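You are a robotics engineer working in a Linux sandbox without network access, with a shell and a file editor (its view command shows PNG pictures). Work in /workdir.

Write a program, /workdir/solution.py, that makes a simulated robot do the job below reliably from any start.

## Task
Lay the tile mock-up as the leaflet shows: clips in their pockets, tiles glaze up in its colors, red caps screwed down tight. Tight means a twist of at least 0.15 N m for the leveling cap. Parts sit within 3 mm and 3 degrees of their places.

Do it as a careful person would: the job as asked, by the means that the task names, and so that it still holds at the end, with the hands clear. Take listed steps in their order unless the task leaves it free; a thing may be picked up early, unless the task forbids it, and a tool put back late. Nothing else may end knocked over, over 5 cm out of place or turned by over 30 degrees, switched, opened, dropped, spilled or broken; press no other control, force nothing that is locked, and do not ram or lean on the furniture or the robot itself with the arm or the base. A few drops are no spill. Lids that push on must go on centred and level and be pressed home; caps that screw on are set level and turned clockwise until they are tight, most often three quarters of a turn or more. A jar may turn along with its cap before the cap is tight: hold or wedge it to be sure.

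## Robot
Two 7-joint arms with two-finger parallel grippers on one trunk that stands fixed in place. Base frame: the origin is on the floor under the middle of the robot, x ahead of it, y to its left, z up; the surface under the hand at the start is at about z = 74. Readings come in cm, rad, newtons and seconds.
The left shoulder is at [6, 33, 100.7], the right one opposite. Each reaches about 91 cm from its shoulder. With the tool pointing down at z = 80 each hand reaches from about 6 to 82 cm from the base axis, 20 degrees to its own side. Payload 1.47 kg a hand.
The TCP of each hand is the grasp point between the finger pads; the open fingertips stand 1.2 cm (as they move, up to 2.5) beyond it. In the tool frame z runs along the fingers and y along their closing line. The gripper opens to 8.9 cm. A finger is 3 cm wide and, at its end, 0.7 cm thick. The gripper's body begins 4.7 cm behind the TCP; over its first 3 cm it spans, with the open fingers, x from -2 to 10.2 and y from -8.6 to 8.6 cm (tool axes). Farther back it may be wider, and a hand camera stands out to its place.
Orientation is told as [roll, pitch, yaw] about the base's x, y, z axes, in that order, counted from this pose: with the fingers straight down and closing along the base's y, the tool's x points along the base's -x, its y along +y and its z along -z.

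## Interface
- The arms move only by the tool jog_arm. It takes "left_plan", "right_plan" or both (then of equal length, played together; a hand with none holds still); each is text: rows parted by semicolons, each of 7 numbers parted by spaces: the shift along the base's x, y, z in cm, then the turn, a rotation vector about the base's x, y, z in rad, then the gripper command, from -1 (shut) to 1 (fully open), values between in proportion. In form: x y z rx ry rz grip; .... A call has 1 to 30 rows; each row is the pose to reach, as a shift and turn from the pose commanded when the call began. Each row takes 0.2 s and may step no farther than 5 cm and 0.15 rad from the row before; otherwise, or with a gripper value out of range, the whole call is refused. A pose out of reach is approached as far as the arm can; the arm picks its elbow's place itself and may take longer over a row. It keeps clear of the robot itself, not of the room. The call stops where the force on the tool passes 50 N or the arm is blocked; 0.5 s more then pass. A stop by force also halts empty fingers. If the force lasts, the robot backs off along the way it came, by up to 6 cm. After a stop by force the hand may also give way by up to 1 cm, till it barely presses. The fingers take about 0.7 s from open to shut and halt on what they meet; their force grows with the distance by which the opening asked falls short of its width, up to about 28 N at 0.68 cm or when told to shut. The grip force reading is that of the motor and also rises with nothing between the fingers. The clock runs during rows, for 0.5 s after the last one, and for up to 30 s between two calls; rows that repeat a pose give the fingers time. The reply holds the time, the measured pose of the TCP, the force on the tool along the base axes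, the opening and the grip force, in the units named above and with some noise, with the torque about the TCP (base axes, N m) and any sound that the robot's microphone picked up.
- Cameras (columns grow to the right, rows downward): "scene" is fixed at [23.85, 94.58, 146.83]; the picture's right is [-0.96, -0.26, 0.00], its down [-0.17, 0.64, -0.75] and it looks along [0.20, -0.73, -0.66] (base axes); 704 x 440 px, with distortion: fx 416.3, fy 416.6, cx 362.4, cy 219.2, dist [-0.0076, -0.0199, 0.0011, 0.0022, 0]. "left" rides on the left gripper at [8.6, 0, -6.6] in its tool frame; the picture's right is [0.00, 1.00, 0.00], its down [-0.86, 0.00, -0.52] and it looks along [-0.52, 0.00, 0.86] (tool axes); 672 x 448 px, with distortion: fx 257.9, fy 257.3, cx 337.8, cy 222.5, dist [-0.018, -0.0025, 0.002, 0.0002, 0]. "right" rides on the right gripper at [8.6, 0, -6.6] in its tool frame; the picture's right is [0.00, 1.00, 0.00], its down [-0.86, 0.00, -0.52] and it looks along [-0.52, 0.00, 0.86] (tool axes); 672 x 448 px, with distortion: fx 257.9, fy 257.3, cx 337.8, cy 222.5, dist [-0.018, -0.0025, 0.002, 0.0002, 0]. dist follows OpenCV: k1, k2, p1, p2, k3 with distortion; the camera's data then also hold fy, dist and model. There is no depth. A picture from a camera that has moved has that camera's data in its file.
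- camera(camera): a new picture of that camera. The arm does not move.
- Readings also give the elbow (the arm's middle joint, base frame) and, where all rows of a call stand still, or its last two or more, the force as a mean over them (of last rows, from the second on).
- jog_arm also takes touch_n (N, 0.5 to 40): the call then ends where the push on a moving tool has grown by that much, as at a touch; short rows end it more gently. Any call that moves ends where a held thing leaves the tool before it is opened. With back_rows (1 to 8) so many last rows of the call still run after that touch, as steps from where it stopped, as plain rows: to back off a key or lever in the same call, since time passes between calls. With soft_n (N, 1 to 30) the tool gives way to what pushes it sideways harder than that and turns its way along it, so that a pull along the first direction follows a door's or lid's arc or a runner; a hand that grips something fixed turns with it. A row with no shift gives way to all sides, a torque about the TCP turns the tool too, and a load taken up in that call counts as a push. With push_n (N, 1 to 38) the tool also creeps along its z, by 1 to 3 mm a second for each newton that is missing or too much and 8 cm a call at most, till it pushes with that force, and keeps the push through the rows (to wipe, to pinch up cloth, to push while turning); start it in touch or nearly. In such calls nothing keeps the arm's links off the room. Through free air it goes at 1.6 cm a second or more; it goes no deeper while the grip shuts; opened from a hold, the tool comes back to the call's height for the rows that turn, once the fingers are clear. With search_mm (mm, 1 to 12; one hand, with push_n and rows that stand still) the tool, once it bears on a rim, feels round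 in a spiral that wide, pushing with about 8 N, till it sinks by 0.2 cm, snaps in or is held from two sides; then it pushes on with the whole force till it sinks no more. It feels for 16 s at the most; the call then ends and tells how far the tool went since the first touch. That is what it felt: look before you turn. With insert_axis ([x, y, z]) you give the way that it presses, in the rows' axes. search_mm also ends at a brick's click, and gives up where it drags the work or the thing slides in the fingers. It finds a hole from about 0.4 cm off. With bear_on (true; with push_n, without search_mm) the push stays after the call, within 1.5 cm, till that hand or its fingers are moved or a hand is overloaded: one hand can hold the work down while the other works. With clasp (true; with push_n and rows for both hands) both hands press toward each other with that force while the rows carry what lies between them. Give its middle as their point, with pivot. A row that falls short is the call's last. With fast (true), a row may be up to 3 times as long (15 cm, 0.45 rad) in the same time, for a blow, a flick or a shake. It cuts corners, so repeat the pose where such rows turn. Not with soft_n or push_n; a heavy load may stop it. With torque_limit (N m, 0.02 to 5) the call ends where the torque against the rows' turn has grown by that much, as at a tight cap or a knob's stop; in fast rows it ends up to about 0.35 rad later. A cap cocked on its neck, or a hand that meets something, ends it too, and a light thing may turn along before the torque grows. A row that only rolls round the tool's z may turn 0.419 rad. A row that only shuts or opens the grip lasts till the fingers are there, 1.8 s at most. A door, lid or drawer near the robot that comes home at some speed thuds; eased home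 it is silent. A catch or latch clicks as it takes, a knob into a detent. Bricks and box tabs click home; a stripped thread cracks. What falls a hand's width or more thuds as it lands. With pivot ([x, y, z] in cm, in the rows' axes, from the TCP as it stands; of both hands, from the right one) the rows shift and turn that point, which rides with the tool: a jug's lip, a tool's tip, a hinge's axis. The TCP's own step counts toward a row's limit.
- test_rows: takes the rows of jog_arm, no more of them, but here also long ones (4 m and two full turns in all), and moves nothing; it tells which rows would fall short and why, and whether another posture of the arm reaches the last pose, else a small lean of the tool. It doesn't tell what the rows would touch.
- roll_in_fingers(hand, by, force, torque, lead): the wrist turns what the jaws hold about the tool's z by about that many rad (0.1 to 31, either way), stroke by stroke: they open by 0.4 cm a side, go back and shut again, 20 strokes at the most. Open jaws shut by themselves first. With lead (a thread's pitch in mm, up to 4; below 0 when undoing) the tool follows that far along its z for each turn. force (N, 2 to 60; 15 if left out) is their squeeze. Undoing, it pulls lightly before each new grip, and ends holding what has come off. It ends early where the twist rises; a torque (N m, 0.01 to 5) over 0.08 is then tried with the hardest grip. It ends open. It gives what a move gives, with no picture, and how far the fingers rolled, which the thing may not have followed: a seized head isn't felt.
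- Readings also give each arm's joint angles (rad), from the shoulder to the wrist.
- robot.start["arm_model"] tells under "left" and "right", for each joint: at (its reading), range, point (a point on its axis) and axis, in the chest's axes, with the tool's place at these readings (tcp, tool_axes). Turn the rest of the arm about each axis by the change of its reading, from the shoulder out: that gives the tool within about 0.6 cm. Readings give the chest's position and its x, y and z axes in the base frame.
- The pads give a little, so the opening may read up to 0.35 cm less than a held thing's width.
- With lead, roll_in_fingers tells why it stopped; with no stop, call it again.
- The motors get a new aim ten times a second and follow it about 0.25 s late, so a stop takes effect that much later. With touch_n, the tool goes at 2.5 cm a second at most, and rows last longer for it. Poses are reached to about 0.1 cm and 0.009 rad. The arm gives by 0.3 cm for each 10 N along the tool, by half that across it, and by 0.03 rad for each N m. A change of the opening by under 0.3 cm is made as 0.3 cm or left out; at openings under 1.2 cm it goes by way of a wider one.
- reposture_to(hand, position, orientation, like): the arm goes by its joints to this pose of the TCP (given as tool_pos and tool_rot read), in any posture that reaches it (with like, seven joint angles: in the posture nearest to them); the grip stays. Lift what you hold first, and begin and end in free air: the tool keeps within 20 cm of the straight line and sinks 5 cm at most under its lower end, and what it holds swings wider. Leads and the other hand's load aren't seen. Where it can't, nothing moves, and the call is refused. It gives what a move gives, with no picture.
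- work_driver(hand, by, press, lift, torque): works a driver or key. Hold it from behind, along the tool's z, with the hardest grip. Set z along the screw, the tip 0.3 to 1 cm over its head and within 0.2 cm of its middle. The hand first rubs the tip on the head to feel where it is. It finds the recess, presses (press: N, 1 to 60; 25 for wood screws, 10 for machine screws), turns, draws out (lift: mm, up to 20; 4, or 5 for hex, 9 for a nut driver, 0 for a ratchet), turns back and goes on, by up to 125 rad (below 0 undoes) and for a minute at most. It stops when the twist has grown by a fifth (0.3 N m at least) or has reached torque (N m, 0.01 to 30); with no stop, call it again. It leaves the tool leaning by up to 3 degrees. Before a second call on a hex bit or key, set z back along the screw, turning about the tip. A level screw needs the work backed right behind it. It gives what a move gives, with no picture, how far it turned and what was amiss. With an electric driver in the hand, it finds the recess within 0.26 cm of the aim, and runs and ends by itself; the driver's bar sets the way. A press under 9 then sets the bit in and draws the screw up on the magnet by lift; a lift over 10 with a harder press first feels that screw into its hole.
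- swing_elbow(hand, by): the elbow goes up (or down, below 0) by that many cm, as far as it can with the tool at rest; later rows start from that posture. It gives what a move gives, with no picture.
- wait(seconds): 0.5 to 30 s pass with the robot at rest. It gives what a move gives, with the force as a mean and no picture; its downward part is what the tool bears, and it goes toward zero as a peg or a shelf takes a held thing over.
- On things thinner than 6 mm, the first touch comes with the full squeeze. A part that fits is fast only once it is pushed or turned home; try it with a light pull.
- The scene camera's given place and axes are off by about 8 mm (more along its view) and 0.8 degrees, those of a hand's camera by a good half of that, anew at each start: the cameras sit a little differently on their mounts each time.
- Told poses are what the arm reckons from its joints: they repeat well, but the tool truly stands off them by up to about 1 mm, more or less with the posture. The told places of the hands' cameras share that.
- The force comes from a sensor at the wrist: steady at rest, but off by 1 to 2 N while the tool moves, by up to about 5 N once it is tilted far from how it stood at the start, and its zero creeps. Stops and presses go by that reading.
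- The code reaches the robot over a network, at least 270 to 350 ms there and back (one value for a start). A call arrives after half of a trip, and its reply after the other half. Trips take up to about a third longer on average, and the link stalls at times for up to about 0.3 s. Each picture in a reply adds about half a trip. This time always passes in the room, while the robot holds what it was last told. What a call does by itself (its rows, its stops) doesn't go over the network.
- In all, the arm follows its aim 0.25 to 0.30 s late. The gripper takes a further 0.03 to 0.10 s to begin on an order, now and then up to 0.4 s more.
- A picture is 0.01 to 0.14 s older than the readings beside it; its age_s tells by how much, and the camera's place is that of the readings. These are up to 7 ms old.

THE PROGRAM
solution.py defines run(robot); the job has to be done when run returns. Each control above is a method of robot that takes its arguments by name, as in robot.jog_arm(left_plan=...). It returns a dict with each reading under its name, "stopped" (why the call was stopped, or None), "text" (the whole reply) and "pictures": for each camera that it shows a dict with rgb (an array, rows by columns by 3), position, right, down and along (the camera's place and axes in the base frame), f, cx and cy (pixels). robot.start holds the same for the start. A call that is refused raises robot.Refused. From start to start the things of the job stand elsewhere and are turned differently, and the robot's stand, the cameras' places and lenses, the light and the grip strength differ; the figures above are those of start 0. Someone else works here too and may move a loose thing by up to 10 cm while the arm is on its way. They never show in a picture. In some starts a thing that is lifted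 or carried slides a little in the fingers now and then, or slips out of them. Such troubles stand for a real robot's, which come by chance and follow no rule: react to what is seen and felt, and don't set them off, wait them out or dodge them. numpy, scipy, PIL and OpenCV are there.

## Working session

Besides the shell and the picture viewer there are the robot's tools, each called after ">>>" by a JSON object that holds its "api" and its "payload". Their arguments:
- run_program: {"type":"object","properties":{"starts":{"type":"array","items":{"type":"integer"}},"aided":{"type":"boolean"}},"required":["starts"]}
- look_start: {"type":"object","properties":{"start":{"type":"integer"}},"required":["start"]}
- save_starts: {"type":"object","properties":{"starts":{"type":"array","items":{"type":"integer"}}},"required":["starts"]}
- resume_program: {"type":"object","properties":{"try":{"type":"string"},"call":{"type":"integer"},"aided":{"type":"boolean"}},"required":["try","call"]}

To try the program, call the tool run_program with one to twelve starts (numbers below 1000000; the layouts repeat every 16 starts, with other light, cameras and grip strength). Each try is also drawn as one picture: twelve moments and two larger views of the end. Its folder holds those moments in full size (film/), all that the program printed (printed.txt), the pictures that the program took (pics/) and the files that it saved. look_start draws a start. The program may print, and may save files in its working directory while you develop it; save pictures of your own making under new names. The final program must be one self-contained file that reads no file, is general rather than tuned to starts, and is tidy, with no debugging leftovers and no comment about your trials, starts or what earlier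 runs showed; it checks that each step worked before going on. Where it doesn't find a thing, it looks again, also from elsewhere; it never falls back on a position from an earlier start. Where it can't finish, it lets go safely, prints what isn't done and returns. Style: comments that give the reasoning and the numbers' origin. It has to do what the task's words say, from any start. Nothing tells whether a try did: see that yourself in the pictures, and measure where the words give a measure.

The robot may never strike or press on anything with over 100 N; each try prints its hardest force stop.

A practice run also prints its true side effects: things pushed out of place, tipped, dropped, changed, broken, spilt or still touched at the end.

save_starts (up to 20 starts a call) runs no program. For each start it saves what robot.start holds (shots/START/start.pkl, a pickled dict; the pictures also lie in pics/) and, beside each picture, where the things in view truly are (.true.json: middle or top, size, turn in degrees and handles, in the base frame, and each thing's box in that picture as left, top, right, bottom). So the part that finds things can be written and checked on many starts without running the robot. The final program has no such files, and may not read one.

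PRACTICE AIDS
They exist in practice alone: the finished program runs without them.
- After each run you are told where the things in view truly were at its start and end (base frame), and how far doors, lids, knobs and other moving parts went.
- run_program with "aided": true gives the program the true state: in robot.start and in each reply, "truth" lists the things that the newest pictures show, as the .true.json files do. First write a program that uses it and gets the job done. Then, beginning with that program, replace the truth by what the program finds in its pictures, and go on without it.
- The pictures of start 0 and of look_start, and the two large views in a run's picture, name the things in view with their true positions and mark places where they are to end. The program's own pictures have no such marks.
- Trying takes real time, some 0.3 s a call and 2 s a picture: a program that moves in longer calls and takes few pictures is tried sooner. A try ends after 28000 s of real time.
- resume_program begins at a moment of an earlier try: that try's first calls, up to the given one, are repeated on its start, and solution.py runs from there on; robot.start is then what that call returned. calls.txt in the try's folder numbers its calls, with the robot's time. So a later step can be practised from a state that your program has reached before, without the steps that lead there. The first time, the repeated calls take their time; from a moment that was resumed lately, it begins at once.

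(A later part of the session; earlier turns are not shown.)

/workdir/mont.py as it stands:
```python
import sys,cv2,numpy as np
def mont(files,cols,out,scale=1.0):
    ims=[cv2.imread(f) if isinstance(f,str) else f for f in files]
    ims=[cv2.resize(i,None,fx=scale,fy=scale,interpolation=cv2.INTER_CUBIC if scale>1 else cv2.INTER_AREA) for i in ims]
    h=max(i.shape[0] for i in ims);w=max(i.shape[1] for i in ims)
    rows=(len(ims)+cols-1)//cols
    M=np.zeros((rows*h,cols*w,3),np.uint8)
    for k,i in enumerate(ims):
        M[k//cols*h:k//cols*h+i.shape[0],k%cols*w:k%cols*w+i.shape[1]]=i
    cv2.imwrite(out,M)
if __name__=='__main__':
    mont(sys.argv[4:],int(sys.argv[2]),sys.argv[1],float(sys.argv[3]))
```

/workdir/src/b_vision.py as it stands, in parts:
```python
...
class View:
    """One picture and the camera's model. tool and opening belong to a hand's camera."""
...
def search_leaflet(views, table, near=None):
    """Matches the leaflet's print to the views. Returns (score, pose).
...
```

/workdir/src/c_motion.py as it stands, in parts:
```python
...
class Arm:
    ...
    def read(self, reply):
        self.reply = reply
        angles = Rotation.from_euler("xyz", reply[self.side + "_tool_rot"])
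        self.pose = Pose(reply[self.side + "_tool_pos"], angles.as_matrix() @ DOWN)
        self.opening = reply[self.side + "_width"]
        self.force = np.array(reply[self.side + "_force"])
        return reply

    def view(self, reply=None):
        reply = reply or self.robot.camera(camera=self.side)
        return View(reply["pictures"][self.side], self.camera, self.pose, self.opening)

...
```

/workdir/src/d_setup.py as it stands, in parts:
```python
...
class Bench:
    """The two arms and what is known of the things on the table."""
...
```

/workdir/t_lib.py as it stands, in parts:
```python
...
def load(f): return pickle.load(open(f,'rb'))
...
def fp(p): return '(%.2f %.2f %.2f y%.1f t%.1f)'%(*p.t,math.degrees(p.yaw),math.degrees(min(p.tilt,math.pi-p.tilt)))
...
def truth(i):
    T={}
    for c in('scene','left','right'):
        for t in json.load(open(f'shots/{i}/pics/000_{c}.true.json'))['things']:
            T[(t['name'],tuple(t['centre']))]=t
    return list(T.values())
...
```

```bash
cd /workdir && cat src/e_plan.py src/dev.py src/x_survey.py t_lib.py t_plan.py embed.py src/x_exp.py
```

```text
# --------------------------------------------------------------------------------------
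# Choosing how to take a part and put it down
# --------------------------------------------------------------------------------------

RELEASE = 0.8                       # the fingers open by this much to let go
MOST_DROP = 0.85                    # a finger is too thick for a joint, so a tile falls a little

# Where a hand stands to take or leave a part, and how far above its place it must let go.
Stance = namedtuple("Stance", "cost tool drop")
Move = namedtuple("Move", "cost arm hold part target")


def list_holds(kind):
    """The ways to hold a part from above, the best first. Leaning adds to the reach."""
    # Each: the tool's yaw on the part, the width, the height of the fingers' lowest corner
    # over the part's underside, the shifts off its middle, and the cost.
    if kind == "clip":
        grips = [(0.0, 2 * STEM_HALF[1], 1.8, (0,), 0.0)]
    elif kind == "cap":
        grips = [(0.0, 2 * CAP_BODY, 1.0, (0,), 0.0)]
    elif TILE_HALF_LENGTH[kind] > 5:
        grips = [(0.0, 2 * TILE_HALF_WIDTH, tip, (0, 1, -1, 2, -2, 3.5, -3.5), cost)
                 for tip, cost in ((0.15, 0.0), (0.4, 0.2))]
    else:
        grips = [(math.pi / 2, 2 * TILE_HALF_LENGTH[kind], 0.15, (0, 0.8, -0.8), 0.0),
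                 (0.0, 2 * TILE_HALF_WIDTH, 0.15, (0, 1.5, -1.5), 0.2)]
    holds = []
    for (yaw, width, tip, shifts, cost), lean in product(grips, (0, 0.12, 0.25, 0.4, 0.55, 0.7, 0.85)):
        if tip == 0.4 and lean > 0.25:
            continue
        # The more they lean, the more the fingers take a tile with one corner only.
        if kind in TILE_HALF_LENGTH:
            pinch = -1.5 * min(1, lean / 0.7), 0, finger_length(width)
        else:
            pinch = 0, 0, finger_length(width) - 0.6
        tool = tool_pose((0, 0, 0), yaw, lean)
        height = tip + tool(pinch)[2] - tool((-1.5, 0, finger_length(width)))[2]
        if kind not in TILE_HALF_LENGTH:
            height -= 0.9 * math.sin(lean)      # that corner stands beside the part, so lower
        for shift in shifts:
            place = turn(yaw * UP) @ (shift, 0, height) - tool(pinch)
            holds.append(Hold(kind, tool.shifted(place).inverse(), width,
                              cost + 2 * lean + 0.25 * abs(shift)))
    return sorted(holds, key=lambda hold: hold.cost)


HOLDS = {kind: list_holds(kind) for kind in STOCK}


def alike(kind, pose):
    """The poses in which a part is the same as in this one."""
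    count = 16 if kind == "cap" else 2
    return [pose * Pose.level(0, 0, 0, 2 * math.pi * k / count) for k in range(count)]


def wide_opening(hold):
    """The opening to come down round a part with."""
    return min(FULL_OPENING, hold.width + (1.6 if hold.kind in TILE_HALF_LENGTH else 2.2))


class Planner:
    def __init__(self, bench):
        self.bench = bench

    def near(self, position, but=None):
        """The obstacles that a hand at work there could meet."""
        bench = self.bench
        return [obstacle for obstacle in bench.low_obstacles(but) + [bench.board_obstacle()]
                if obstacle.distance(position) < 14]

    def has_room(self, arm, tool, opening):
        """Whether the arm reaches a pose and the one above it, with the hand clear of all."""
        if arm.spare_reach(tool) < 0 or arm.spare_reach(tool.shifted(CARRY * UP)) < 0:
            return False
        spheres = arm.spheres(tool, opening)
        return (spheres[:, 2] - spheres[:, 3]).min() > self.bench.table + 1 and clearance(
            np.r_[spheres, finger_spheres(tool, opening)], self.bench.tall_obstacles()) > 0.5

    def to_take(self, arm, hold, part):
        """The best Stance to take a part with this hold, or None."""
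        stances, opening = [], wide_opening(hold)
        for pose in alike(part.kind, part.pose):
            tool = pose * hold.pose.inverse()
            if self.has_room(arm, tool, opening):
                obstacles = self.near(pose.t, part)
                gap = clearance(np.r_[finger_spheres(tool, opening), finger_spheres(tool, hold.width),
                                      arm.spheres(tool, opening)], obstacles)
                if gap > 0.15:
                    cost = 0.1 * abs(arm.twist(tool)) + float(ramp(gap, 0.6, 0.0))
                    stances.append(Stance(cost, tool, 0.0))
        return min(stances, key=lambda stance: stance.cost, default=None)

    def to_leave(self, arm, hold, target, but=None, screwing=False):
        """The best Stance to leave a part at a pose, or None."""
        stances, opening = [], hold.width + RELEASE
        for pose in alike(hold.kind, target):
            tool = pose * hold.pose.inverse()
            if not self.has_room(arm, tool, opening):
                continue
            obstacles = self.near(pose.t, but)
            fingers = np.r_[finger_spheres(tool, hold.width), finger_spheres(tool, opening)]
            # The fingers' ends may come near a neighbour's top; the rest needs more room.
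            spheres = np.r_[fingers, arm.spheres(tool, opening)]
            spheres[spheres[:, 3] > 0, 3] += 0.2
            drops = np.arange(0, MOST_DROP, 0.04) if hold.kind in TILE_HALF_LENGTH else [0.0]
            drop = next((drop for drop in drops
                         if clearance(spheres + (0, 0, drop, 0), obstacles) > 0.06), None)
            if drop is not None:
                # Screwing turns the tool clockwise, so it begins on the other side.
                cost = 0.1 * abs(arm.twist(tool) - screwing) + drop + 4 * max(0.0, drop - 0.7)
                stances.append(Stance(cost, tool, drop))
        return min(stances, key=lambda stance: stance.cost, default=None)

    def holds_for(self, kind, target):
        """(cost, arm, hold) of the ways to bring a part into its place on the board."""
        ways = []
        for arm, hold in product(self.bench.arms, HOLDS[kind]):
            if kind == "cap" and hold.cost > 0:
                continue            # it is screwed on with the tool along the stem
            stance = self.to_leave(arm, hold, target)
            if stance:
                ways.append((hold.cost + stance.cost, arm, hold))
        return sorted(ways, key=lambda way: way[0])

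    def direct(self, parts, target, ways):
        """The best Move of one of the parts straight into its place, or None."""
        best = None
        for (cost, arm, hold), part in product(ways, parts):
            cost += 2 * (1 - min(part.score, 0.9))
            if best is None or cost < best.cost:
                stance = self.to_take(arm, hold, part)
                if stance and (best is None or cost + stance.cost < best.cost):
                    best = Move(cost + stance.cost, arm, hold, part, target)
        return best

    def is_free(self, part, but, margin):
        """Whether a part would lie well within the table and clear of everything."""
        bench = self.bench
        edge = cv2.convexHull(np.float32(bench.table_top))
        spheres = carried(part.pose, part_spheres(part.kind))
        return (clearance(spheres, self.near(part.pose.t, but) + bench.tall_obstacles()) > margin
                and all(cv2.pointPolygonTest(edge, (float(x), float(y)), True) > -1
                        for x, y, _ in part.pieces()[0]))

    def free_places(self, kind, near, but=None, margin=2.0):
        """Poses on the table where a part could be put, the nearest first."""
        bench = self.bench
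        low, high = np.min(bench.table_top, 0), np.max(bench.table_top, 0)
        spots = np.array([(x, y, bench.table) for x in np.arange(low[0] + 2, high[0], 2.0)
                          for y in np.arange(low[1] + 2, high[1], 2.0)])
        room = min(SHAPES[kind][0][:, :2].max(0)) + margin
        for obstacle in bench.low_obstacles(but) + bench.tall_obstacles() + [bench.board_obstacle()]:
            spots = spots[obstacle.distance(spots) > room]
        for spot in spots[np.argsort(norm(spots - near))]:
            for yaw in np.radians(np.arange(0, 180, 180 if kind == "cap" else 30)):
                part = Part(kind, Pose.level(*spot, yaw))
                if self.is_free(part, but, margin):
                    yield part

    def best_takes(self, part):
        """For each arm the best two ways to take a part, as (cost, arm, hold)."""
        takes = []
        for arm in self.bench.arms:
            stances = ((hold, self.to_take(arm, hold, part)) for hold in HOLDS[part.kind])
            takes += islice(((hold.cost + stance.cost, arm, hold)
                             for hold, stance in stances if stance), 2)
        return sorted(takes, key=lambda take: take[0])

    def relay(self, parts, target, ways):
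        """A Move to a place on the table from where one of the ways leads on, or None."""
        onward = [way for way in ways if way[0] < ways[0][0] + 0.5][:6]
        choices = [(takes, part) for part in parts if (takes := self.best_takes(part))]
        for takes, part in sorted(choices, key=lambda c: c[0][0][0] + 2 * (1 - c[1].score)):
            for stop in self.free_places(part.kind, (part.pose.t + target.t) / 2, part):
                if not any(arm.spare_reach(arm.twisted(stop.pose.t, 0)) > 2 for _, arm, _ in onward):
                    continue
                for cost, arm, hold in takes:
                    if self.to_leave(arm, hold, stop.pose, part) and any(
                            self.to_take(arm, hold, stop) for _, arm, hold in onward):
                        return Move(cost, arm, hold, part, stop.pose)
        return None


import pickle as _pk, time as _time, traceback as _tb
_LOG=open('log.txt','w')
def log(*a): print(*a,file=_LOG,flush=True)
def fp(p): return '(%.2f %.2f %.2f y%.1f t%.1f)'%(*p.t,math.degrees(p.yaw),math.degrees(min(p.tilt,math.pi-p.tilt)))
_STD=('stopped','text','clock','truth','pictures','chest position','chest axes','taken')
class Rec:
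    def __init__(s,r): s.r=r;s.start=r.start;s.Refused=r.Refused;s.n=0;s.f=open('rec.pkl','wb');s.truth=r.start.get('truth');_pk.dump(('start',{},dict(r.start)),s.f)
    def __getattr__(s,name):
        def call(**kw):
            try: r=getattr(s.r,name)(**kw)
            except s.r.Refused as e: log('REFUSED',name,kw,e);raise
            s.n+=1;_pk.dump((name,kw,dict(r)),s.f);s.f.flush();s.truth=r.get('truth',s.truth)
            ex={k:v for k,v in r.items() if k not in _STD and not k.startswith(('left_','right_')) and 'joints allow' not in k and 'as much as was asked' not in str(v)}
            if name in('camera','test_rows'): log('  #%d'%s.n,name,kw.get('camera',''),ex or '');return r
            h='left' if 'left_plan' in kw or kw.get('hand')=='left' else 'right' if name!='wait' else getattr(s,'h','left');s.h=h
            log('  #%d %.0fs'%(s.n,r['clock']),name[:4],h[0],{k:v for k,v in kw.items() if 'plan' not in k and k!='hand'} or '',r[h+'_tool_pos'],r[h+'_tool_rot'],'F',r[h+'_force'],'M',r[h+'_moment'],'w',r[h+'_width'],'el',round(r[h+'_elbow'][2]),'q7',r[h+'_joint angles'][6],'STOP' if r['stopped'] else '',ex or '')
            return r
        return call
def _pp(p): return None if p is None else (p.t,p.R)
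def _up(p): return None if p is None else Pose(*p)
def dump(b):
    parts=lambda L:[(p.kind,_pp(p.pose),p.score,p.distance) for p in L]
    return dict(board=_pp(b.board),leaf=_pp(b.leaflet),loose=parts(b.loose),laid=parts(b.laid),top=np.array(b.table_top),arm_model=b.robot.start['arm_model'],
        cams={a.side:(a.camera.mount,a.camera.wood) for a in b.arms},extra={k:getattr(b,k) for k in('rows','tight') if hasattr(b,k)})
def undump(b,S):
    parts=lambda L:[Part(k,_up(p),s,d) for k,p,s,d in L]
    b.board,b.leaflet,b.loose,b.laid,b.table_top=_up(S['board']),_up(S['leaf']),parts(S['loose']),parts(S['laid']),list(S['top'])
    for a in b.arms: a.camera.mount,a.camera.wood=S['cams'][a.side];a.camera.calibrated=True
    for k,v in S.get('extra',{}).items(): setattr(b,k,v)
def fparts(L): return ' '.join('%s%s s%.2f;'%(p.kind[:2],fp(p.pose),p.score) for p in L)
def run(robot):
    robot=Rec(robot);b=Bench(robot)
    try:
        b.set_up()
        log('board',fp(b.board),'leaf',fp(b.leaflet),[(a.camera.mount.round(3),a.camera.wood) for a in b.arms]);log(fparts(b.loose))
        print(len(b.loose),b.missing(),round(b.table,2))
        _pk.dump(dump(b),open('state.pkl','wb'))
    except Exception: log(_tb.format_exc());print('FAILED')
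import pickle,json,time,sys,glob
exec(open('src/a_head.py').read()+open('src/b_vision.py').read()+open('src/c_motion.py').read())
def load(f): return pickle.load(open(f,'rb'))
def stream(f):
    F=open(f,'rb');o=[]
    while True:
        try:o.append(pickle.load(F))
        except EOFError: return o
def toolpose(p,o): return Pose(p,Rotation.from_euler('xyz',o).as_matrix()@np.diag([-1.,1,-1]))
def fp(p): return '(%.2f %.2f %.2f y%.1f t%.1f)'%(*p.t,math.degrees(p.yaw),math.degrees(min(p.tilt,math.pi-p.tilt)))
def cams(st):
    C={}
    for s,(m,w) in st['cams'].items():
        C[s]=Camera();C[s].mount=m;C[s].wood=w;C[s].calibrated=True
    return C
def view_at(S,n,C):
    side=S[n][1]['camera'];k=n
    while side+'_tool_pos' not in S[k][2]: k-=1
    r=S[k][2]
    return View(S[n][2]['pictures'][side],C[side],toolpose(r[side+'_tool_pos'],r[side+'_tool_rot']),r[side+'_width'])
def truth(i):
    T={}
    for c in('scene','left','right'):
        for t in json.load(open(f'shots/{i}/pics/000_{c}.true.json'))['things']:
            T[(t['name'],tuple(t['centre']))]=t
    return list(T.values())
def draw(view,parts,scale=2,col=(255,0,255)):
    im=cv2.resize(np.uint8(view.rgb),None,fx=scale,fy=scale,interpolation=cv2.INTER_CUBIC)
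    for p in parts:
        e=placed(part_edges(p.kind,p.pose.local(view.pose.t)),p.pose)
        for q in view.project(e.points): cv2.circle(im,tuple(np.int32(np.round(((q+.5)*scale-.5)*4))),3,col,-1,shift=2)
    return im
def save(im,f='v/a.png'): cv2.imwrite(f,im[...,::-1])
import t_lib
from t_lib import *
exec(open('src/d_setup.py').read()+open('src/e_plan.py').read())
def make(i):
    class R: start=load(f'shots/{i}/start.pkl')
    b=Bench(R);T=truth(i);t=T[0];b.board=Pose.level(*t['centre'][:2],75.4,math.radians(t['yaw']))*Pose((0,.6,0))
    b.leaflet=Pose.level(*LEAF[i][:2],74,LEAF[i][2])
    return b,T
# embed.py state.pkl -> src/x_state.py
import sys,base64,pickle
open('src/x_state.py','w').write('import base64 as _b64\nSTATE=_pk.loads(_b64.b64decode(%r))\n'%base64.b64encode(open(sys.argv[1],'rb').read()))
def restore(robot):
    robot.start=dict(robot.start);robot.start.setdefault('arm_model',STATE['arm_model'])
    b=Bench(robot);b.board=Pose(*STATE['board']);b.leaflet=Pose(*STATE['leaf'])
    for a in b.arms:
        a.camera.mount,a.camera.wood=STATE['cams'][a.side];a.camera.calibrated=True
    return b
def pick(b,arm,part,yaw,width,tip,opening):
    def tool(): return tool_pose(part.pose.t+(tip+finger_length(width))*UP,part.pose.yaw+yaw)
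    b.travel(arm,tool().shifted(6*UP),opening)
    f=fit_part(arm.view(),part);log('fit',fp(f.pose),f.share,f.count,f.spread.round(3));part.pose=f.pose
    arm.move(tool().shifted(2.5*UP));arm.move(tool())
    arm.set_opening(0);hold=arm.pose.inverse()*part.pose
    log('hold',hold.t.round(2),turn_vector(DOWN@hold.R).round(3))
    arm.view()
    arm.move(arm.aim.shifted(6*UP))
    return hold
def inhand(arm,part,hold,v,spread=(.3,.3,.3,.1,.1,.1)):
    f=fit_part(v,Part(part.kind,arm.pose*hold),spread);h=arm.pose.inverse()*f.pose
    log('inhand',h.t.round(2),turn_vector(DOWN@h.R).round(3),f.share,f.count,f.spread.round(3));return h
def nearest(arm,pose,hold):
    return min(((pose*Pose.level(0,0,0,k*math.pi))*hold.inverse() for k in (0,1)),key=lambda t:abs(arm.twist(t)))
```

```bash
cd /workdir && sed -n 312,345p src/b_vision.py; ls runs; tail -n 30 runs/015_start3/log.txt | cut -c1-220
```

```text
            lower = edges.points[:, 2] < piece[:, 2].max() - 0.3
            edges = some(edges, ~(lower & behind(edges.points, eye, piece)))
        return edges

    return fit_edges(view, guess, edges_from, spread, view.clear(others), reaches)


def calibrate(views, board, height_spread):
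    """Finds a hand camera's mount and the board's pose from several views of the bare board.

    Each view's own fit gives the camera's pose over the board. Views that are turned
    against each other then part the mount's error from the board's place. Each view may
    also be off by the arm's own error. Returns the board's pose, or None.
    """
    camera = views[0].camera
    traced = []
    for view in views:
        fit = fit_board(view, board, (1, 1, 1, 0.02, 0.02, 0.03), reaches=(20, 12, 6, 3, 2))
        if fit.share > 0.6 and fit.count > 80:
            edges = board_edges(fit.pose.local(view.pose.t))
            pixels, across, _, found = trace(view, placed(edges, fit.pose), view.clear(), 2)
            traced.append((view, edges.points[found], pixels[found], across[found]))
    if len(traced) < len(views) - 1:
        return None

    def misfit(x):
        parts = []
        for (view, points, pixels, across), slip in zip(traced, x[12:].reshape(-1, 3)):
            view.pose = view.told.shifted(slip).nudged(x[:6])
            parts.append(((view.project(board.nudged(x[6:12])(points)) - pixels) * across).sum(1))
        return np.concatenate(parts)

    spread = np.r_[0.5, 0.5, 1, [0.01] * 3, 2, 2, height_spread, 0, 0, 0.05,
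                   [0.04] * 3 * len(traced)]
002_start1
003_start0
004_start0
005_start0
006_start0
008_start1
008_start6
009_start6
010_start6
011_start6
012_start6
013_start6
014_start6
015_start0
015_start1
015_start2
015_start3
015_start4
015_start5
015_start6
015_start7
  #14 32s jog_ l {'touch_n': 5} [39.73, 22.72, 77.84] [0.0, -0.002, 1.575] F [-0.4, 0.6, 0.3] M [-0.08, -0.04, 0.0] w 0.0 el 130 q7 -1.279 STOP 
  #15 33s jog_ l  [39.71, 22.79, 82.31] [0.0, 0.0, 1.575] F [-0.2, -0.1, -0.2] M [0.02, -0.02, 0.0] w 0.0 el 130 q7 -1.211  
  #16 35s jog_ l  [35.96, 41.98, 98.02] [-0.002, 0.002, 2.431] F [-0.4, -0.1, -0.2] M [0.03, -0.06, 0.01] w 0.0 el 128 q7 -0.775  
  #17 40s jog_ r  [43.98, 10.99, 90.96] [-0.002, 0.1, -0.386] F [-0.1, -0.5, -0.5] M [0.08, -0.03, -0.01] w 8.88 el 124 q7 -2.124  
  #18 camera right 
  #19 43s jog_ r  [40.94, 5.95, 87.95] [-0.001, 0.4, -1.41] F [-0.1, 0.1, -0.7] M [0.03, 0.0, 0.0] w 8.88 el 128 q7 -1.508  
  #20 camera right 
  #21 46s jog_ r  [46.95, 13.05, 90.98] [0.003, 0.305, -2.602] F [-0.1, -0.1, -0.5] M [0.03, -0.04, 0.02] w 8.88 el 125 q7 0.044  
  #22 camera right 
  #23 49s jog_ r  [41.98, 11.99, 87.03] [0.002, 0.354, 2.735] F [-0.2, -0.3, -0.4] M [0.03, -0.06, 0.02] w 8.88 el 120 q7 1.094  
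  #24 camera right 
  #25 54s jog_ r  [39.87, 7.29, 83.72] [-0.002, 0.003, -1.571] F [-0.1, -0.3, -0.7] M [0.04, -0.01, 0.01] w 0.0 el 126 q7 -0.929  
  #26 camera right 
  #27 56s jog_ r  [39.86, 7.28, 78.41] [-0.003, 0.0, -1.574] F [-0.3, 0.1, -0.7] M [-0.01, -0.05, 0.01] w 0.0 el 124 q7 -0.993  
  #28 59s jog_ r {'touch_n': 5} [39.87, 7.3, 77.89] [-0.002, 0.002, -1.574] F [-0.6, -0.2, -0.3] M [0.05, -0.09, 0.0] w 0.0 el 124 q7 -0.997 STOP 
  #29 60s jog_ r {'touch_n': 5} [39.87, 7.28, 77.89] [-0.002, 0.002, -1.574] F [-0.4, -0.7, 0.0] M [0.06, -0.06, 0.0] w 0.0 el 124 q7 -0.995 STOP 
  #30 62s jog_ r  [39.87, 7.26, 82.29] [0.0, 0.004, -1.574] F [-0.2, -0.3, -0.2] M [0.03, -0.02, 0.0] w 0.0 el 125 q7 -0.941  
Traceback (most recent call last):
  File "solution.py", line 1501, in run
    b.set_up()
    ~~~~~~~~^^
  File "solution.py", line 1280, in set_up
    self.study_leaflet()
    ~~~~~~~~~~~~~~~~~~^^
  File "solution.py", line 1233, in study_leaflet
    view = self.look_from(arm, position, twist, 1.15)
  File "solution.py", line 1141, in look_from
    raise Setback(f"the {arm.side} hand finds no place to look from")
<run_path>.Setback: the left hand finds no place to look from
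```

```bash
cd /workdir && for i in 0 1 2 4 5 6 7; do echo $i $(grep -c camera runs/015_start$i/log.txt) $(grep -c jog_ runs/015_start$i/log.txt) $(grep -c STOP runs/015_start$i/log.txt); tail -n 1 runs/015_start$i/log.txt | cut -c1-900; done
```

```text
0 22 43 4
ca(24.82 20.34 73.98 y-0.0 t0.0) s0.83; te(33.13 28.93 73.98 y3.2 t0.0) s0.95; te(30.62 41.90 73.98 y1.6 t0.0) s0.80; ca(29.59 -34.51 73.98 y-0.0 t0.0) s0.86; cl(36.11 -24.84 73.98 y98.9 t0.0) s0.85; ye(65.14 -34.25 73.98 y18.5 t0.0) s0.97; or(64.92 -24.12 73.98 y125.8 t0.0) s0.90; wh(40.34 57.24 73.98 y92.2 t0.0) s0.97; wh(62.86 49.00 73.98 y80.0 t0.0) s0.96; te(48.29 41.25 73.98 y177.4 t0.0) s0.95; ye(51.21 -47.12 73.98 y0.5 t0.0) s0.93; cl(39.04 -42.53 73.98 y36.9 t0.0) s0.89; cl(46.86 -30.16 73.98 y132.0 t0.0) s0.85; wh(54.20 29.49 73.98 y175.0 t0.0) s0.96; or(28.92 -16.53 73.98 y36.4 t0.0) s0.94; ca(48.94 -16.42 73.98 y-0.0 t0.0) s0.88; ca(26.99 -6.59 73.98 y-0.0 t0.0) s0.83; cl(42.06 -18.97 73.98 y170.8 t0.0) s0.85;
1 22 43 4
ye(60.39 -20.50 74.00 y13.6 t0.0) s0.90; or(71.15 22.12 74.00 y80.3 t0.0) s0.98; ca(61.54 -34.48 74.00 y-0.0 t0.0) s0.85; cl(77.28 -18.91 74.00 y58.6 t0.0) s0.88; cl(86.65 -19.06 74.00 y103.6 t0.0) s0.86; te(45.69 38.73 74.00 y0.9 t0.0) s0.97; wh(69.90 35.35 74.00 y87.1 t0.0) s0.96; wh(76.59 61.26 74.00 y132.4 t0.0) s0.96; wh(47.67 65.49 74.00 y40.7 t0.0) s0.92; te(67.43 48.37 74.00 y3.7 t0.0) s0.90; te(42.76 49.48 74.00 y36.5 t0.0) s0.88; ca(52.74 -34.56 74.00 y-0.0 t0.0) s0.86; ca(50.94 -24.95 74.00 y-0.0 t0.0) s0.81; or(72.23 10.41 74.00 y23.2 t0.0) s0.98; ye(57.76 -10.77 74.00 y99.5 t0.0) s0.96; ca(43.04 -11.11 74.00 y-0.0 t0.0) s0.86; cl(50.12 -6.38 74.00 y93.1 t0.0) s0.93; cl(37.24 -18.27 74.00 y85.4 t0.0) s0.78;
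2 27 53 4
or(38.08 -42.22 74.03 y14.0 t0.0) s0.98; wh(52.50 47.39 74.03 y97.5 t0.0) s0.97; wh(40.45 55.68 74.03 y102.6 t0.0) s0.96; cl(69.33 -43.15 74.03 y16.1 t0.0) s0.87; te(42.29 33.87 74.03 y14.2 t0.0) s0.97; te(39.60 42.96 74.03 y2.2 t0.0) s0.89; ca(42.48 -26.83 74.03 y-0.0 t0.0) s0.84; ca(32.84 -6.90 74.03 y-0.0 t0.0) s0.81; cl(46.89 -18.90 74.03 y148.8 t0.0) s0.91; cl(32.52 -15.19 74.03 y19.6 t0.0) s0.89; te(67.75 44.25 74.03 y4.0 t0.0) s0.96; wh(60.43 33.16 74.03 y0.2 t0.0) s0.96; ye(72.47 -18.41 74.03 y155.4 t0.0) s0.99; or(53.92 -41.96 74.03 y174.7 t0.0) s0.98; ye(58.43 -29.39 74.03 y89.7 t0.0) s0.96; ca(75.96 -34.33 74.03 y-0.0 t0.0) s0.84; ca(48.41 -34.66 74.03 y-0.0 t0.0) s0.77; cl(56.90 -17.89 74.03 y122.9 t0.0) s0.76;
4 24 47 4
ca(43.73 -30.87 74.03 y-0.0 t0.0) s0.85; ca(36.33 -42.93 74.03 y-0.0 t0.0) s0.81; cl(65.26 -29.25 74.03 y147.8 t0.0) s0.91; te(64.94 43.09 74.03 y138.2 t0.0) s0.94; wh(39.54 56.24 74.03 y65.7 t0.0) s0.94; wh(58.22 58.53 74.03 y143.8 t0.0) s0.90; or(64.94 -40.23 74.03 y69.6 t0.0) s0.87; ca(55.91 -41.07 74.03 y-0.0 t0.0) s0.84; wh(56.97 28.50 74.03 y0.3 t0.0) s1.00; or(46.15 -20.76 74.03 y9.4 t0.0) s0.97; ye(55.16 -30.11 74.03 y119.7 t0.0) s0.95; ye(56.07 -19.40 74.03 y3.1 t0.0) s0.94; cl(74.93 -13.61 74.03 y114.5 t0.0) s0.84; te(39.85 30.77 74.03 y164.8 t0.0) s0.99; te(40.17 39.76 74.03 y178.5 t0.0) s0.91; ca(31.81 9.50 74.03 y-0.0 t0.0) s0.82; cl(37.30 -21.12 74.03 y137.1 t0.0) s0.82; cl(35.10 -29.84 74.03 y80.6 t0.0) s0.81;
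5 14 27 4
wh(62.27 33.14 73.98 y5.2 t0.0) s0.95; te(74.62 44.50 73.98 y174.2 t0.0) s0.90; wh(65.87 59.99 73.98 y85.7 t0.0) s0.84; ca(47.83 -13.06 73.98 y-0.0 t0.0) s0.79; ca(38.78 -13.05 73.98 y-0.0 t0.0) s0.77; ye(86.70 -27.41 73.98 y116.3 t0.0) s0.97; or(53.91 -22.39 73.98 y6.6 t0.0) s0.95; ye(74.73 -43.88 73.98 y153.0 t0.0) s0.91; or(60.01 -12.88 73.98 y61.6 t0.0) s0.86; ca(66.83 -29.85 73.98 y-0.0 t0.0) s0.86; ca(45.29 -20.02 73.98 y-0.0 t0.0) s0.71; cl(55.10 -36.70 73.98 y27.4 t0.0) s0.94; cl(66.60 -20.89 73.98 y-5.1 t0.0) s0.91; cl(40.96 -38.29 73.98 y171.5 t0.0) s0.90; cl(44.57 -27.76 73.98 y166.0 t0.0) s0.88; te(42.45 34.71 73.98 y174.9 t0.0) s0.94; wh(42.58 57.94 73.98 y96.6 t0.0) s0.91; te(50.66 43.94 73.98 y174.7 t0.0) s0.89;
6 13 26 4
ye(47.91 -13.75 74.36 y16.1 t0.0) s0.99; te(75.95 55.64 74.36 y47.8 t0.0) s0.96; wh(48.73 58.47 74.36 y21.0 t0.0) s0.95; wh(62.56 60.83 74.36 y79.9 t0.0) s0.94; te(49.52 37.63 74.36 y176.0 t0.0) s0.93; wh(66.21 41.35 74.36 y-0.2 t0.0) s0.92; te(49.35 47.12 74.36 y12.1 t0.0) s0.89; or(82.64 -18.02 74.36 y97.4 t0.0) s0.98; ye(69.57 -13.42 74.36 y28.5 t0.0) s0.97; or(61.68 -36.03 74.36 y149.2 t0.0) s0.94; ca(57.00 -20.80 74.36 y-0.0 t0.0) s0.83; ca(66.39 -24.53 74.36 y-0.0 t0.0) s0.83; ca(45.73 -36.86 74.36 y-0.0 t0.0) s0.80; ca(42.20 -30.01 74.36 y-0.0 t0.0) s0.76; cl(49.63 -24.18 74.36 y24.9 t0.0) s0.90; cl(46.20 -7.25 74.36 y4.3 t0.0) s0.89; cl(75.95 -21.90 74.36 y144.2 t0.0) s0.85; cl(57.85 -9.20 74.36 y32.7 t0.0) s0.83;
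7 22 43 4
ca(27.24 -44.73 73.98 y-0.0 t0.0) s0.87; wh(29.25 46.49 73.98 y85.7 t0.0) s0.96; or(59.83 -29.11 73.98 y174.2 t0.0) s0.96; or(40.90 -24.08 73.98 y97.3 t0.0) s0.95; ca(40.20 -35.49 73.98 y-0.0 t0.0) s0.85; ye(70.69 -22.85 73.98 y86.3 t0.0) s0.94; te(33.92 33.07 73.98 y1.4 t0.0) s0.97; wh(54.20 46.79 73.98 y128.6 t0.0) s0.94; te(57.57 34.54 73.98 y-0.0 t0.0) s0.88; cl(30.52 -35.62 73.98 y-178.9 t0.0) s0.92; cl(46.56 -42.36 73.98 y27.5 t0.0) s0.91; cl(41.77 -49.10 73.98 y113.2 t0.0) s0.86; te(33.18 23.21 73.98 y-0.5 t0.0) s0.97; ye(61.93 10.81 73.98 y166.6 t0.0) s0.95; wh(54.07 25.65 73.98 y1.2 t0.0) s0.94; ca(32.01 -22.14 73.98 y-0.0 t0.0) s0.79; ca(25.16 -16.77 73.98 y-0.0 t0.0) s0.79; cl(52.47 -21.16 73.98 y61.0 t0.0) s0.85;
```

```bash
cd /workdir && cut -c1-200 runs/015_start6/log.txt | head -45; head -14 runs/015_start3/log.txt | cut -c1-200
```

```text
  #1 8s jog_ r  [35.94, -41.97, 98.01] [0.0, 0.005, 1.85] F [0.2, 0.1, 0.0] M [0.0, 0.01, 0.0] w 8.88 el 128 q7 1.122  
  #2 10s jog_ l  [55.5, 19.38, 91.02] [0.003, 0.1, 0.974] F [0.4, -0.1, 0.3] M [0.03, 0.06, -0.01] w 8.88 el 126 q7 -2.306  
  #3 camera left 
  #4 13s jog_ l  [52.45, 24.35, 88.06] [-0.001, 0.4, 2.056] F [-0.1, 0.0, 0.2] M [0.0, -0.03, 0.02] w 8.88 el 129 q7 -1.676  
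  #5 camera left 
  #6 16s jog_ l  [58.44, 17.37, 90.97] [-0.004, 0.304, -3.131] F [0.2, 0.0, -0.2] M [0.02, 0.03, 0.03] w 8.88 el 121 q7 -0.311  
  #7 camera left 
  #8 19s jog_ l  [53.51, 18.29, 87.02] [0.003, 0.351, -2.136] F [0.4, -0.1, -0.5] M [0.06, 0.04, 0.04] w 8.88 el 112 q7 0.763  
  #9 camera left 
  #10 24s jog_ l  [51.33, 22.2, 83.84] [-0.002, 0.003, 1.608] F [0.2, 0.0, -0.2] M [0.01, 0.02, 0.0] w 0.0 el 125 q7 -1.768  
  #11 camera left 
  #12 26s jog_ l  [51.39, 22.27, 78.61] [0.0, 0.002, 1.611] F [0.2, 0.3, 0.1] M [-0.04, 0.02, 0.0] w 0.0 el 123 q7 -1.85  
  #13 29s jog_ l {'touch_n': 5} [51.38, 22.19, 77.82] [-0.002, 0.004, 1.611] F [0.0, -0.2, 0.4] M [0.04, 0.0, 0.0] w 0.0 el 123 q7 -1.861 STOP 
  #14 30s jog_ l {'touch_n': 5} [51.36, 22.2, 77.81] [0.0, 0.0, 1.606] F [0.0, 0.1, 0.2] M [0.01, -0.02, 0.0] w 0.0 el 123 q7 -1.861 STOP 
  #15 32s jog_ l  [51.3, 22.18, 82.39] [-0.002, 0.001, 1.606] F [0.2, 0.0, -0.1] M [-0.01, 0.03, 0.0] w 0.0 el 125 q7 -1.775  
  #16 34s jog_ l  [35.89, 41.98, 98.01] [-0.002, 0.004, 2.435] F [0.0, -0.1, -0.1] M [0.01, 0.0, -0.01] w 0.0 el 124 q7 -1.51  
  #17 39s jog_ r  [55.89, 10.72, 91.1] [0.0, 0.103, 1.96] F [-0.3, 0.6, -0.2] M [-0.09, -0.06, 0.0] w 8.88 el 117 q7 2.037  
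  #18 camera right 
  #19 42s jog_ r  [52.88, 5.74, 88.12] [0.0, 0.401, 2.929] F [-0.2, 0.7, 0.3] M [-0.1, -0.02, -0.04] w 8.88 el 125 q7 1.433  
  #20 camera right 
  #21 46s jog_ r  [58.91, 12.77, 90.98] [-0.002, 0.304, -2.133] F [-0.3, 0.6, 0.1] M [-0.09, -0.06, -0.02] w 8.88 el 120 q7 -0.086  
  #22 camera right 
  #23 48s jog_ r  [53.79, 11.86, 87.01] [0.0, 0.351, -1.091] F [-0.4, 0.6, 0.0] M [-0.08, -0.06, 0.01] w 8.88 el 116 q7 -1.138  
  #24 camera right 
  #25 51s jog_ r  [51.98, 6.76, 83.74] [0.002, 0.0, -1.546] F [-0.1, 0.3, -0.2] M [-0.07, -0.02, -0.01] w 0.0 el 120 q7 -0.555  
  #26 camera right 
  #27 53s jog_ r  [51.92, 6.74, 78.46] [0.0, 0.0, -1.543] F [-0.3, 0.2, 0.2] M [-0.03, -0.05, 0.0] w 0.0 el 118 q7 -0.531  
  #28 55s jog_ r {'touch_n': 5} [51.94, 6.79, 78.2] [0.0, 0.0, -1.543] F [-0.2, 0.0, 1.2] M [-0.04, -0.04, 0.0] w 0.0 el 118 q7 -0.529 STOP 
  #29 57s jog_ r {'touch_n': 5} [51.96, 6.79, 78.19] [0.0, 0.0, -1.543] F [-0.2, -0.2, 1.2] M [-0.05, -0.05, 0.0] w 0.0 el 118 q7 -0.529 STOP 
  #30 58s jog_ r  [51.9, 6.72, 82.2] [0.0, 0.0, -1.543] F [-0.1, -0.2, -0.3] M [0.04, -0.03, 0.0] w 0.0 el 119 q7 -0.553  
  #31 59s jog_ r  [51.93, 6.74, 82.78] [0.0, 0.002, -1.543] F [0.0, 0.4, 0.1] M [-0.06, 0.0, -0.01] w 0.0 el 120 q7 -0.557  
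  #32 63s jog_ r  [35.9, -42.05, 98.36] [0.004, 0.002, -2.543] F [0.0, 0.5, -0.3] M [-0.06, 0.01, 0.0] w 0.0 el 128 q7 -1.101  
  #33 66s jog_ l  [48.42, 21.15, 101.41] [0.0, 1.148, -3.134] F [0.5, 0.0, 0.1] M [-0.01, 0.03, 0.07] w 8.88 el 106 q7 -0.833  
  #34 camera left 
  #35 69s jog_ l  [50.92, 33.08, 102.38] [0.002, 0.651, 3.14] F [0.1, 0.2, -0.1] M [-0.05, 0.02, 0.02] w 8.88 el 119 q7 -0.876  
  #36 camera left 
  #37 73s jog_ l  [35.96, 41.99, 98.46] [-0.002, 0.0, -2.852] F [0.3, -0.1, 0.0] M [0.0, 0.04, -0.01] w 8.88 el 120 q7 -0.644  
  #38 76s jog_ r  [50.96, -32.94, 102.35] [0.0, 0.651, -3.137] F [0.0, 0.8, 0.7] M [-0.06, 0.04, -0.07] w 8.88 el 127 q7 -0.559  
  #39 camera right 
board (59.98 14.71 75.76 y-88.3 t0.0) leaf (79.10 16.70 74.36 y-1.4 t0.0) [(array([-0.43 ,  0.203,  0.332,  0.002, -0.002, -0.009]), array([ 0.12387395, -0.2031765 ], dtype=float32)), (array([-0.483, 
ye(47.91 -13.75 74.36 y16.1 t0.0) s0.99; te(75.95 55.64 74.36 y47.8 t0.0) s0.96; wh(48.73 58.47 74.36 y21.0 t0.0) s0.95; wh(62.56 60.83 74.36 y79.9 t0.0) s0.94; te(49.52 37.63 74.36 y176.0 t0.0) s0.93
  #1 8s jog_ r  [35.99, -42.02, 97.99] [-0.003, 0.003, -2.435] F [-0.3, 0.1, -0.8] M [-0.01, -0.03, -0.02] w 8.88 el 126 q7 -0.621  
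  #2 11s jog_ l  [43.9, 19.57, 90.96] [0.004, 0.103, 0.901] F [0.0, 0.2, -0.2] M [-0.03, -0.01, 0.01] w 8.88 el 130 q7 -1.897  
  #3 camera left 
  #4 14s jog_ l  [40.85, 24.55, 88.08] [-0.003, 0.401, 2.007] F [0.1, -0.3, -0.2] M [0.03, 0.01, 0.0] w 8.88 el 129 q7 -1.117  
  #5 camera left 
  #6 17s jog_ l  [46.86, 17.51, 91.02] [0.0, 0.3, 3.079] F [0.1, 0.1, -0.7] M [-0.02, -0.01, 0.0] w 8.88 el 130 q7 0.469  
  #7 camera left 
  #8 20s jog_ l  [41.88, 18.5, 87.01] [0.002, 0.349, -2.22] F [0.2, 0.1, 0.1] M [-0.03, 0.04, 0.0] w 8.88 el 130 q7 1.777  
  #9 camera left 
  #10 25s jog_ l  [39.7, 22.63, 83.72] [0.002, -0.002, 1.571] F [-0.3, 0.1, 0.1] M [0.0, -0.04, 0.0] w 0.0 el 130 q7 -1.197  
  #11 camera left 
  #12 27s jog_ l  [39.69, 22.73, 78.48] [0.003, -0.002, 1.574] F [0.1, 0.3, 0.0] M [-0.05, 0.01, 0.0] w 0.0 el 130 q7 -1.265  
  #13 30s jog_ l {'touch_n': 5} [39.72, 22.72, 77.84] [0.0, -0.002, 1.575] F [-0.4, 0.4, 0.1] M [-0.06, -0.04, 0.0] w 0.0 el 130 q7 -1.279 STOP 
  #14 32s jog_ l {'touch_n': 5} [39.73, 22.72, 77.84] [0.0, -0.002, 1.575] F [-0.4, 0.6, 0.3] M [-0.08, -0.04, 0.0] w 0.0 el 130 q7 -1.279 STOP 
```

```bash
cd /workdir && ls runs/015_start3 runs/015_start3/pics | head -50; cat > t_s3.py <<'E'
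from t_lib import *
exec(open('src/d_setup.py').read())
for i in range(32):
    st=load(f'shots/{i}/start.pkl')
    class R: start=st
    b=Bench(R)
    views=[arm.view(st) for arm in b.arms]+[View(st['pictures']['scene'],b.scene)]
    r=[search_leaflet([v],74) for v in views]
    T=[t for t in truth(i) if 'leaf' in t['name'] or 'instr' in t['name']]
    print(i,' | '.join('%.2f %s'%(s,fp(p)) for s,p in r),[ (t['name'],t['centre'],t.get('yaw')) for t in T][:1])
    if i>=15: break
E
time python3 t_s3.py
```

```text
runs/015_start3:
calls.txt
film
film.png
log.txt
pics
printed.txt
rec.pkl
solution.py

runs/015_start3/pics:
000_left.json
000_left.png
000_right.json
000_right.png
000_scene.json
000_scene.png
004_left.json
004_left.png
007_left.json
007_left.png
009_left.json
009_left.png
012_left.json
012_left.png
015_left.json
015_left.png
024_right.json
024_right.png
026_right.json
026_right.png
029_right.json
029_right.png
031_right.json
031_right.png
034_right.json
034_right.png
0 0.55 (68.65 8.35 74.00 y-11.7 t0.0) | 0.40 (82.80 -16.35 74.00 y-12.2 t0.0) | 0.84 (70.25 5.10 74.00 y-8.5 t0.0) []
1 0.66 (80.75 22.80 74.00 y-2.8 t0.0) | 0.38 (78.65 23.35 74.00 y-3.0 t0.0) | 0.85 (78.80 23.25 74.00 y-0.8 t0.0) []
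2 0.59 (76.75 13.00 74.00 y3.2 t0.0) | 0.44 (75.40 13.15 74.00 y2.6 t0.0) | 0.86 (75.20 11.90 74.00 y4.5 t0.0) []
3 0.65 (71.00 19.65 74.00 y-4.0 t0.0) | 0.51 (70.80 19.30 74.00 y-3.9 t0.0) | 0.80 (69.40 21.70 74.00 y-1.9 t0.0) []
4 0.62 (71.05 12.65 74.00 y1.0 t0.0) | 0.46 (70.15 12.30 74.00 y0.3 t0.0) | 0.81 (71.75 11.80 74.00 y0.3 t0.0) []
5 0.55 (80.35 4.55 74.00 y-3.6 t0.0) | 0.47 (80.35 5.15 74.00 y-3.7 t0.0) | 0.87 (81.70 4.40 74.00 y-4.4 t0.0) []
6 0.71 (79.40 17.40 74.00 y-3.0 t0.0) | 0.25 (97.35 -4.35 74.00 y-9.7 t0.0) | 0.82 (80.50 21.15 74.00 y-4.0 t0.0) []
7 0.57 (71.85 3.85 74.00 y3.1 t0.0) | 0.44 (72.00 2.75 74.00 y5.8 t0.0) | 0.72 (73.60 1.65 74.00 y4.4 t0.0) []
8 0.46 (70.70 -4.00 74.00 y0.2 t0.0) | 0.59 (70.55 -4.00 74.00 y-1.4 t0.0) | 0.85 (69.90 -6.75 74.00 y-1.7 t0.0) []
9 0.47 (82.15 -5.85 74.00 y4.2 t0.0) | 0.49 (81.15 -6.05 74.00 y3.8 t0.0) | 0.87 (83.55 -2.85 74.00 y2.3 t0.0) []
10 0.60 (79.50 17.50 74.00 y2.2 t0.0) | 0.36 (60.40 -24.80 74.00 y11.4 t0.0) | 0.86 (81.65 19.50 74.00 y0.9 t0.0) []
11 0.70 (74.65 23.25 74.00 y-5.4 t0.0) | 0.40 (88.15 1.95 74.00 y-17.3 t0.0) | 0.83 (76.25 21.40 74.00 y-7.9 t0.0) []
12 0.55 (75.10 -0.50 74.00 y0.1 t0.0) | 0.37 (75.00 -0.70 74.00 y-1.9 t0.0) | 0.80 (76.25 -0.25 74.00 y1.4 t0.0) []
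13 0.56 (86.05 7.10 74.00 y5.4 t0.0) | 0.43 (86.70 8.00 74.00 y2.6 t0.0) | 0.88 (83.85 6.65 74.00 y2.5 t0.0) []
14 0.56 (78.60 3.90 74.00 y-0.6 t0.0) | 0.42 (80.75 3.35 74.00 y-2.1 t0.0) | 0.87 (81.15 2.60 74.00 y-3.2 t0.0) []
15 0.59 (68.35 19.70 74.00 y-9.5 t0.0) | 0.59 (70.20 20.60 74.00 y-11.3 t0.0) | 0.75 (69.05 17.85 74.00 y-9.9 t0.0) []
real	0m45.345s
user	0m42.030s
sys	0m6.112s
```

```bash
cd /workdir && ls runs/015_start6/pics/*.png && python3 mont.py v/a.png 3 0.7 $(ls runs/015_start6/pics/*.png | tail -n 9) && cat runs/015_start6/printed.txt
```

```text
runs/015_start6/pics/000_left.png
runs/015_start6/pics/000_right.png
runs/015_start6/pics/000_scene.png
runs/015_start6/pics/004_left.png
runs/015_start6/pics/007_left.png
runs/015_start6/pics/009_left.png
runs/015_start6/pics/012_left.png
runs/015_start6/pics/015_left.png
runs/015_start6/pics/024_right.png
runs/015_start6/pics/026_right.png
runs/015_start6/pics/029_right.png
runs/015_start6/pics/031_right.png
runs/015_start6/pics/034_right.png
runs/015_start6/pics/044_left.png
runs/015_start6/pics/047_left.png
runs/015_start6/pics/051_right.png
18 [] 74.36
```

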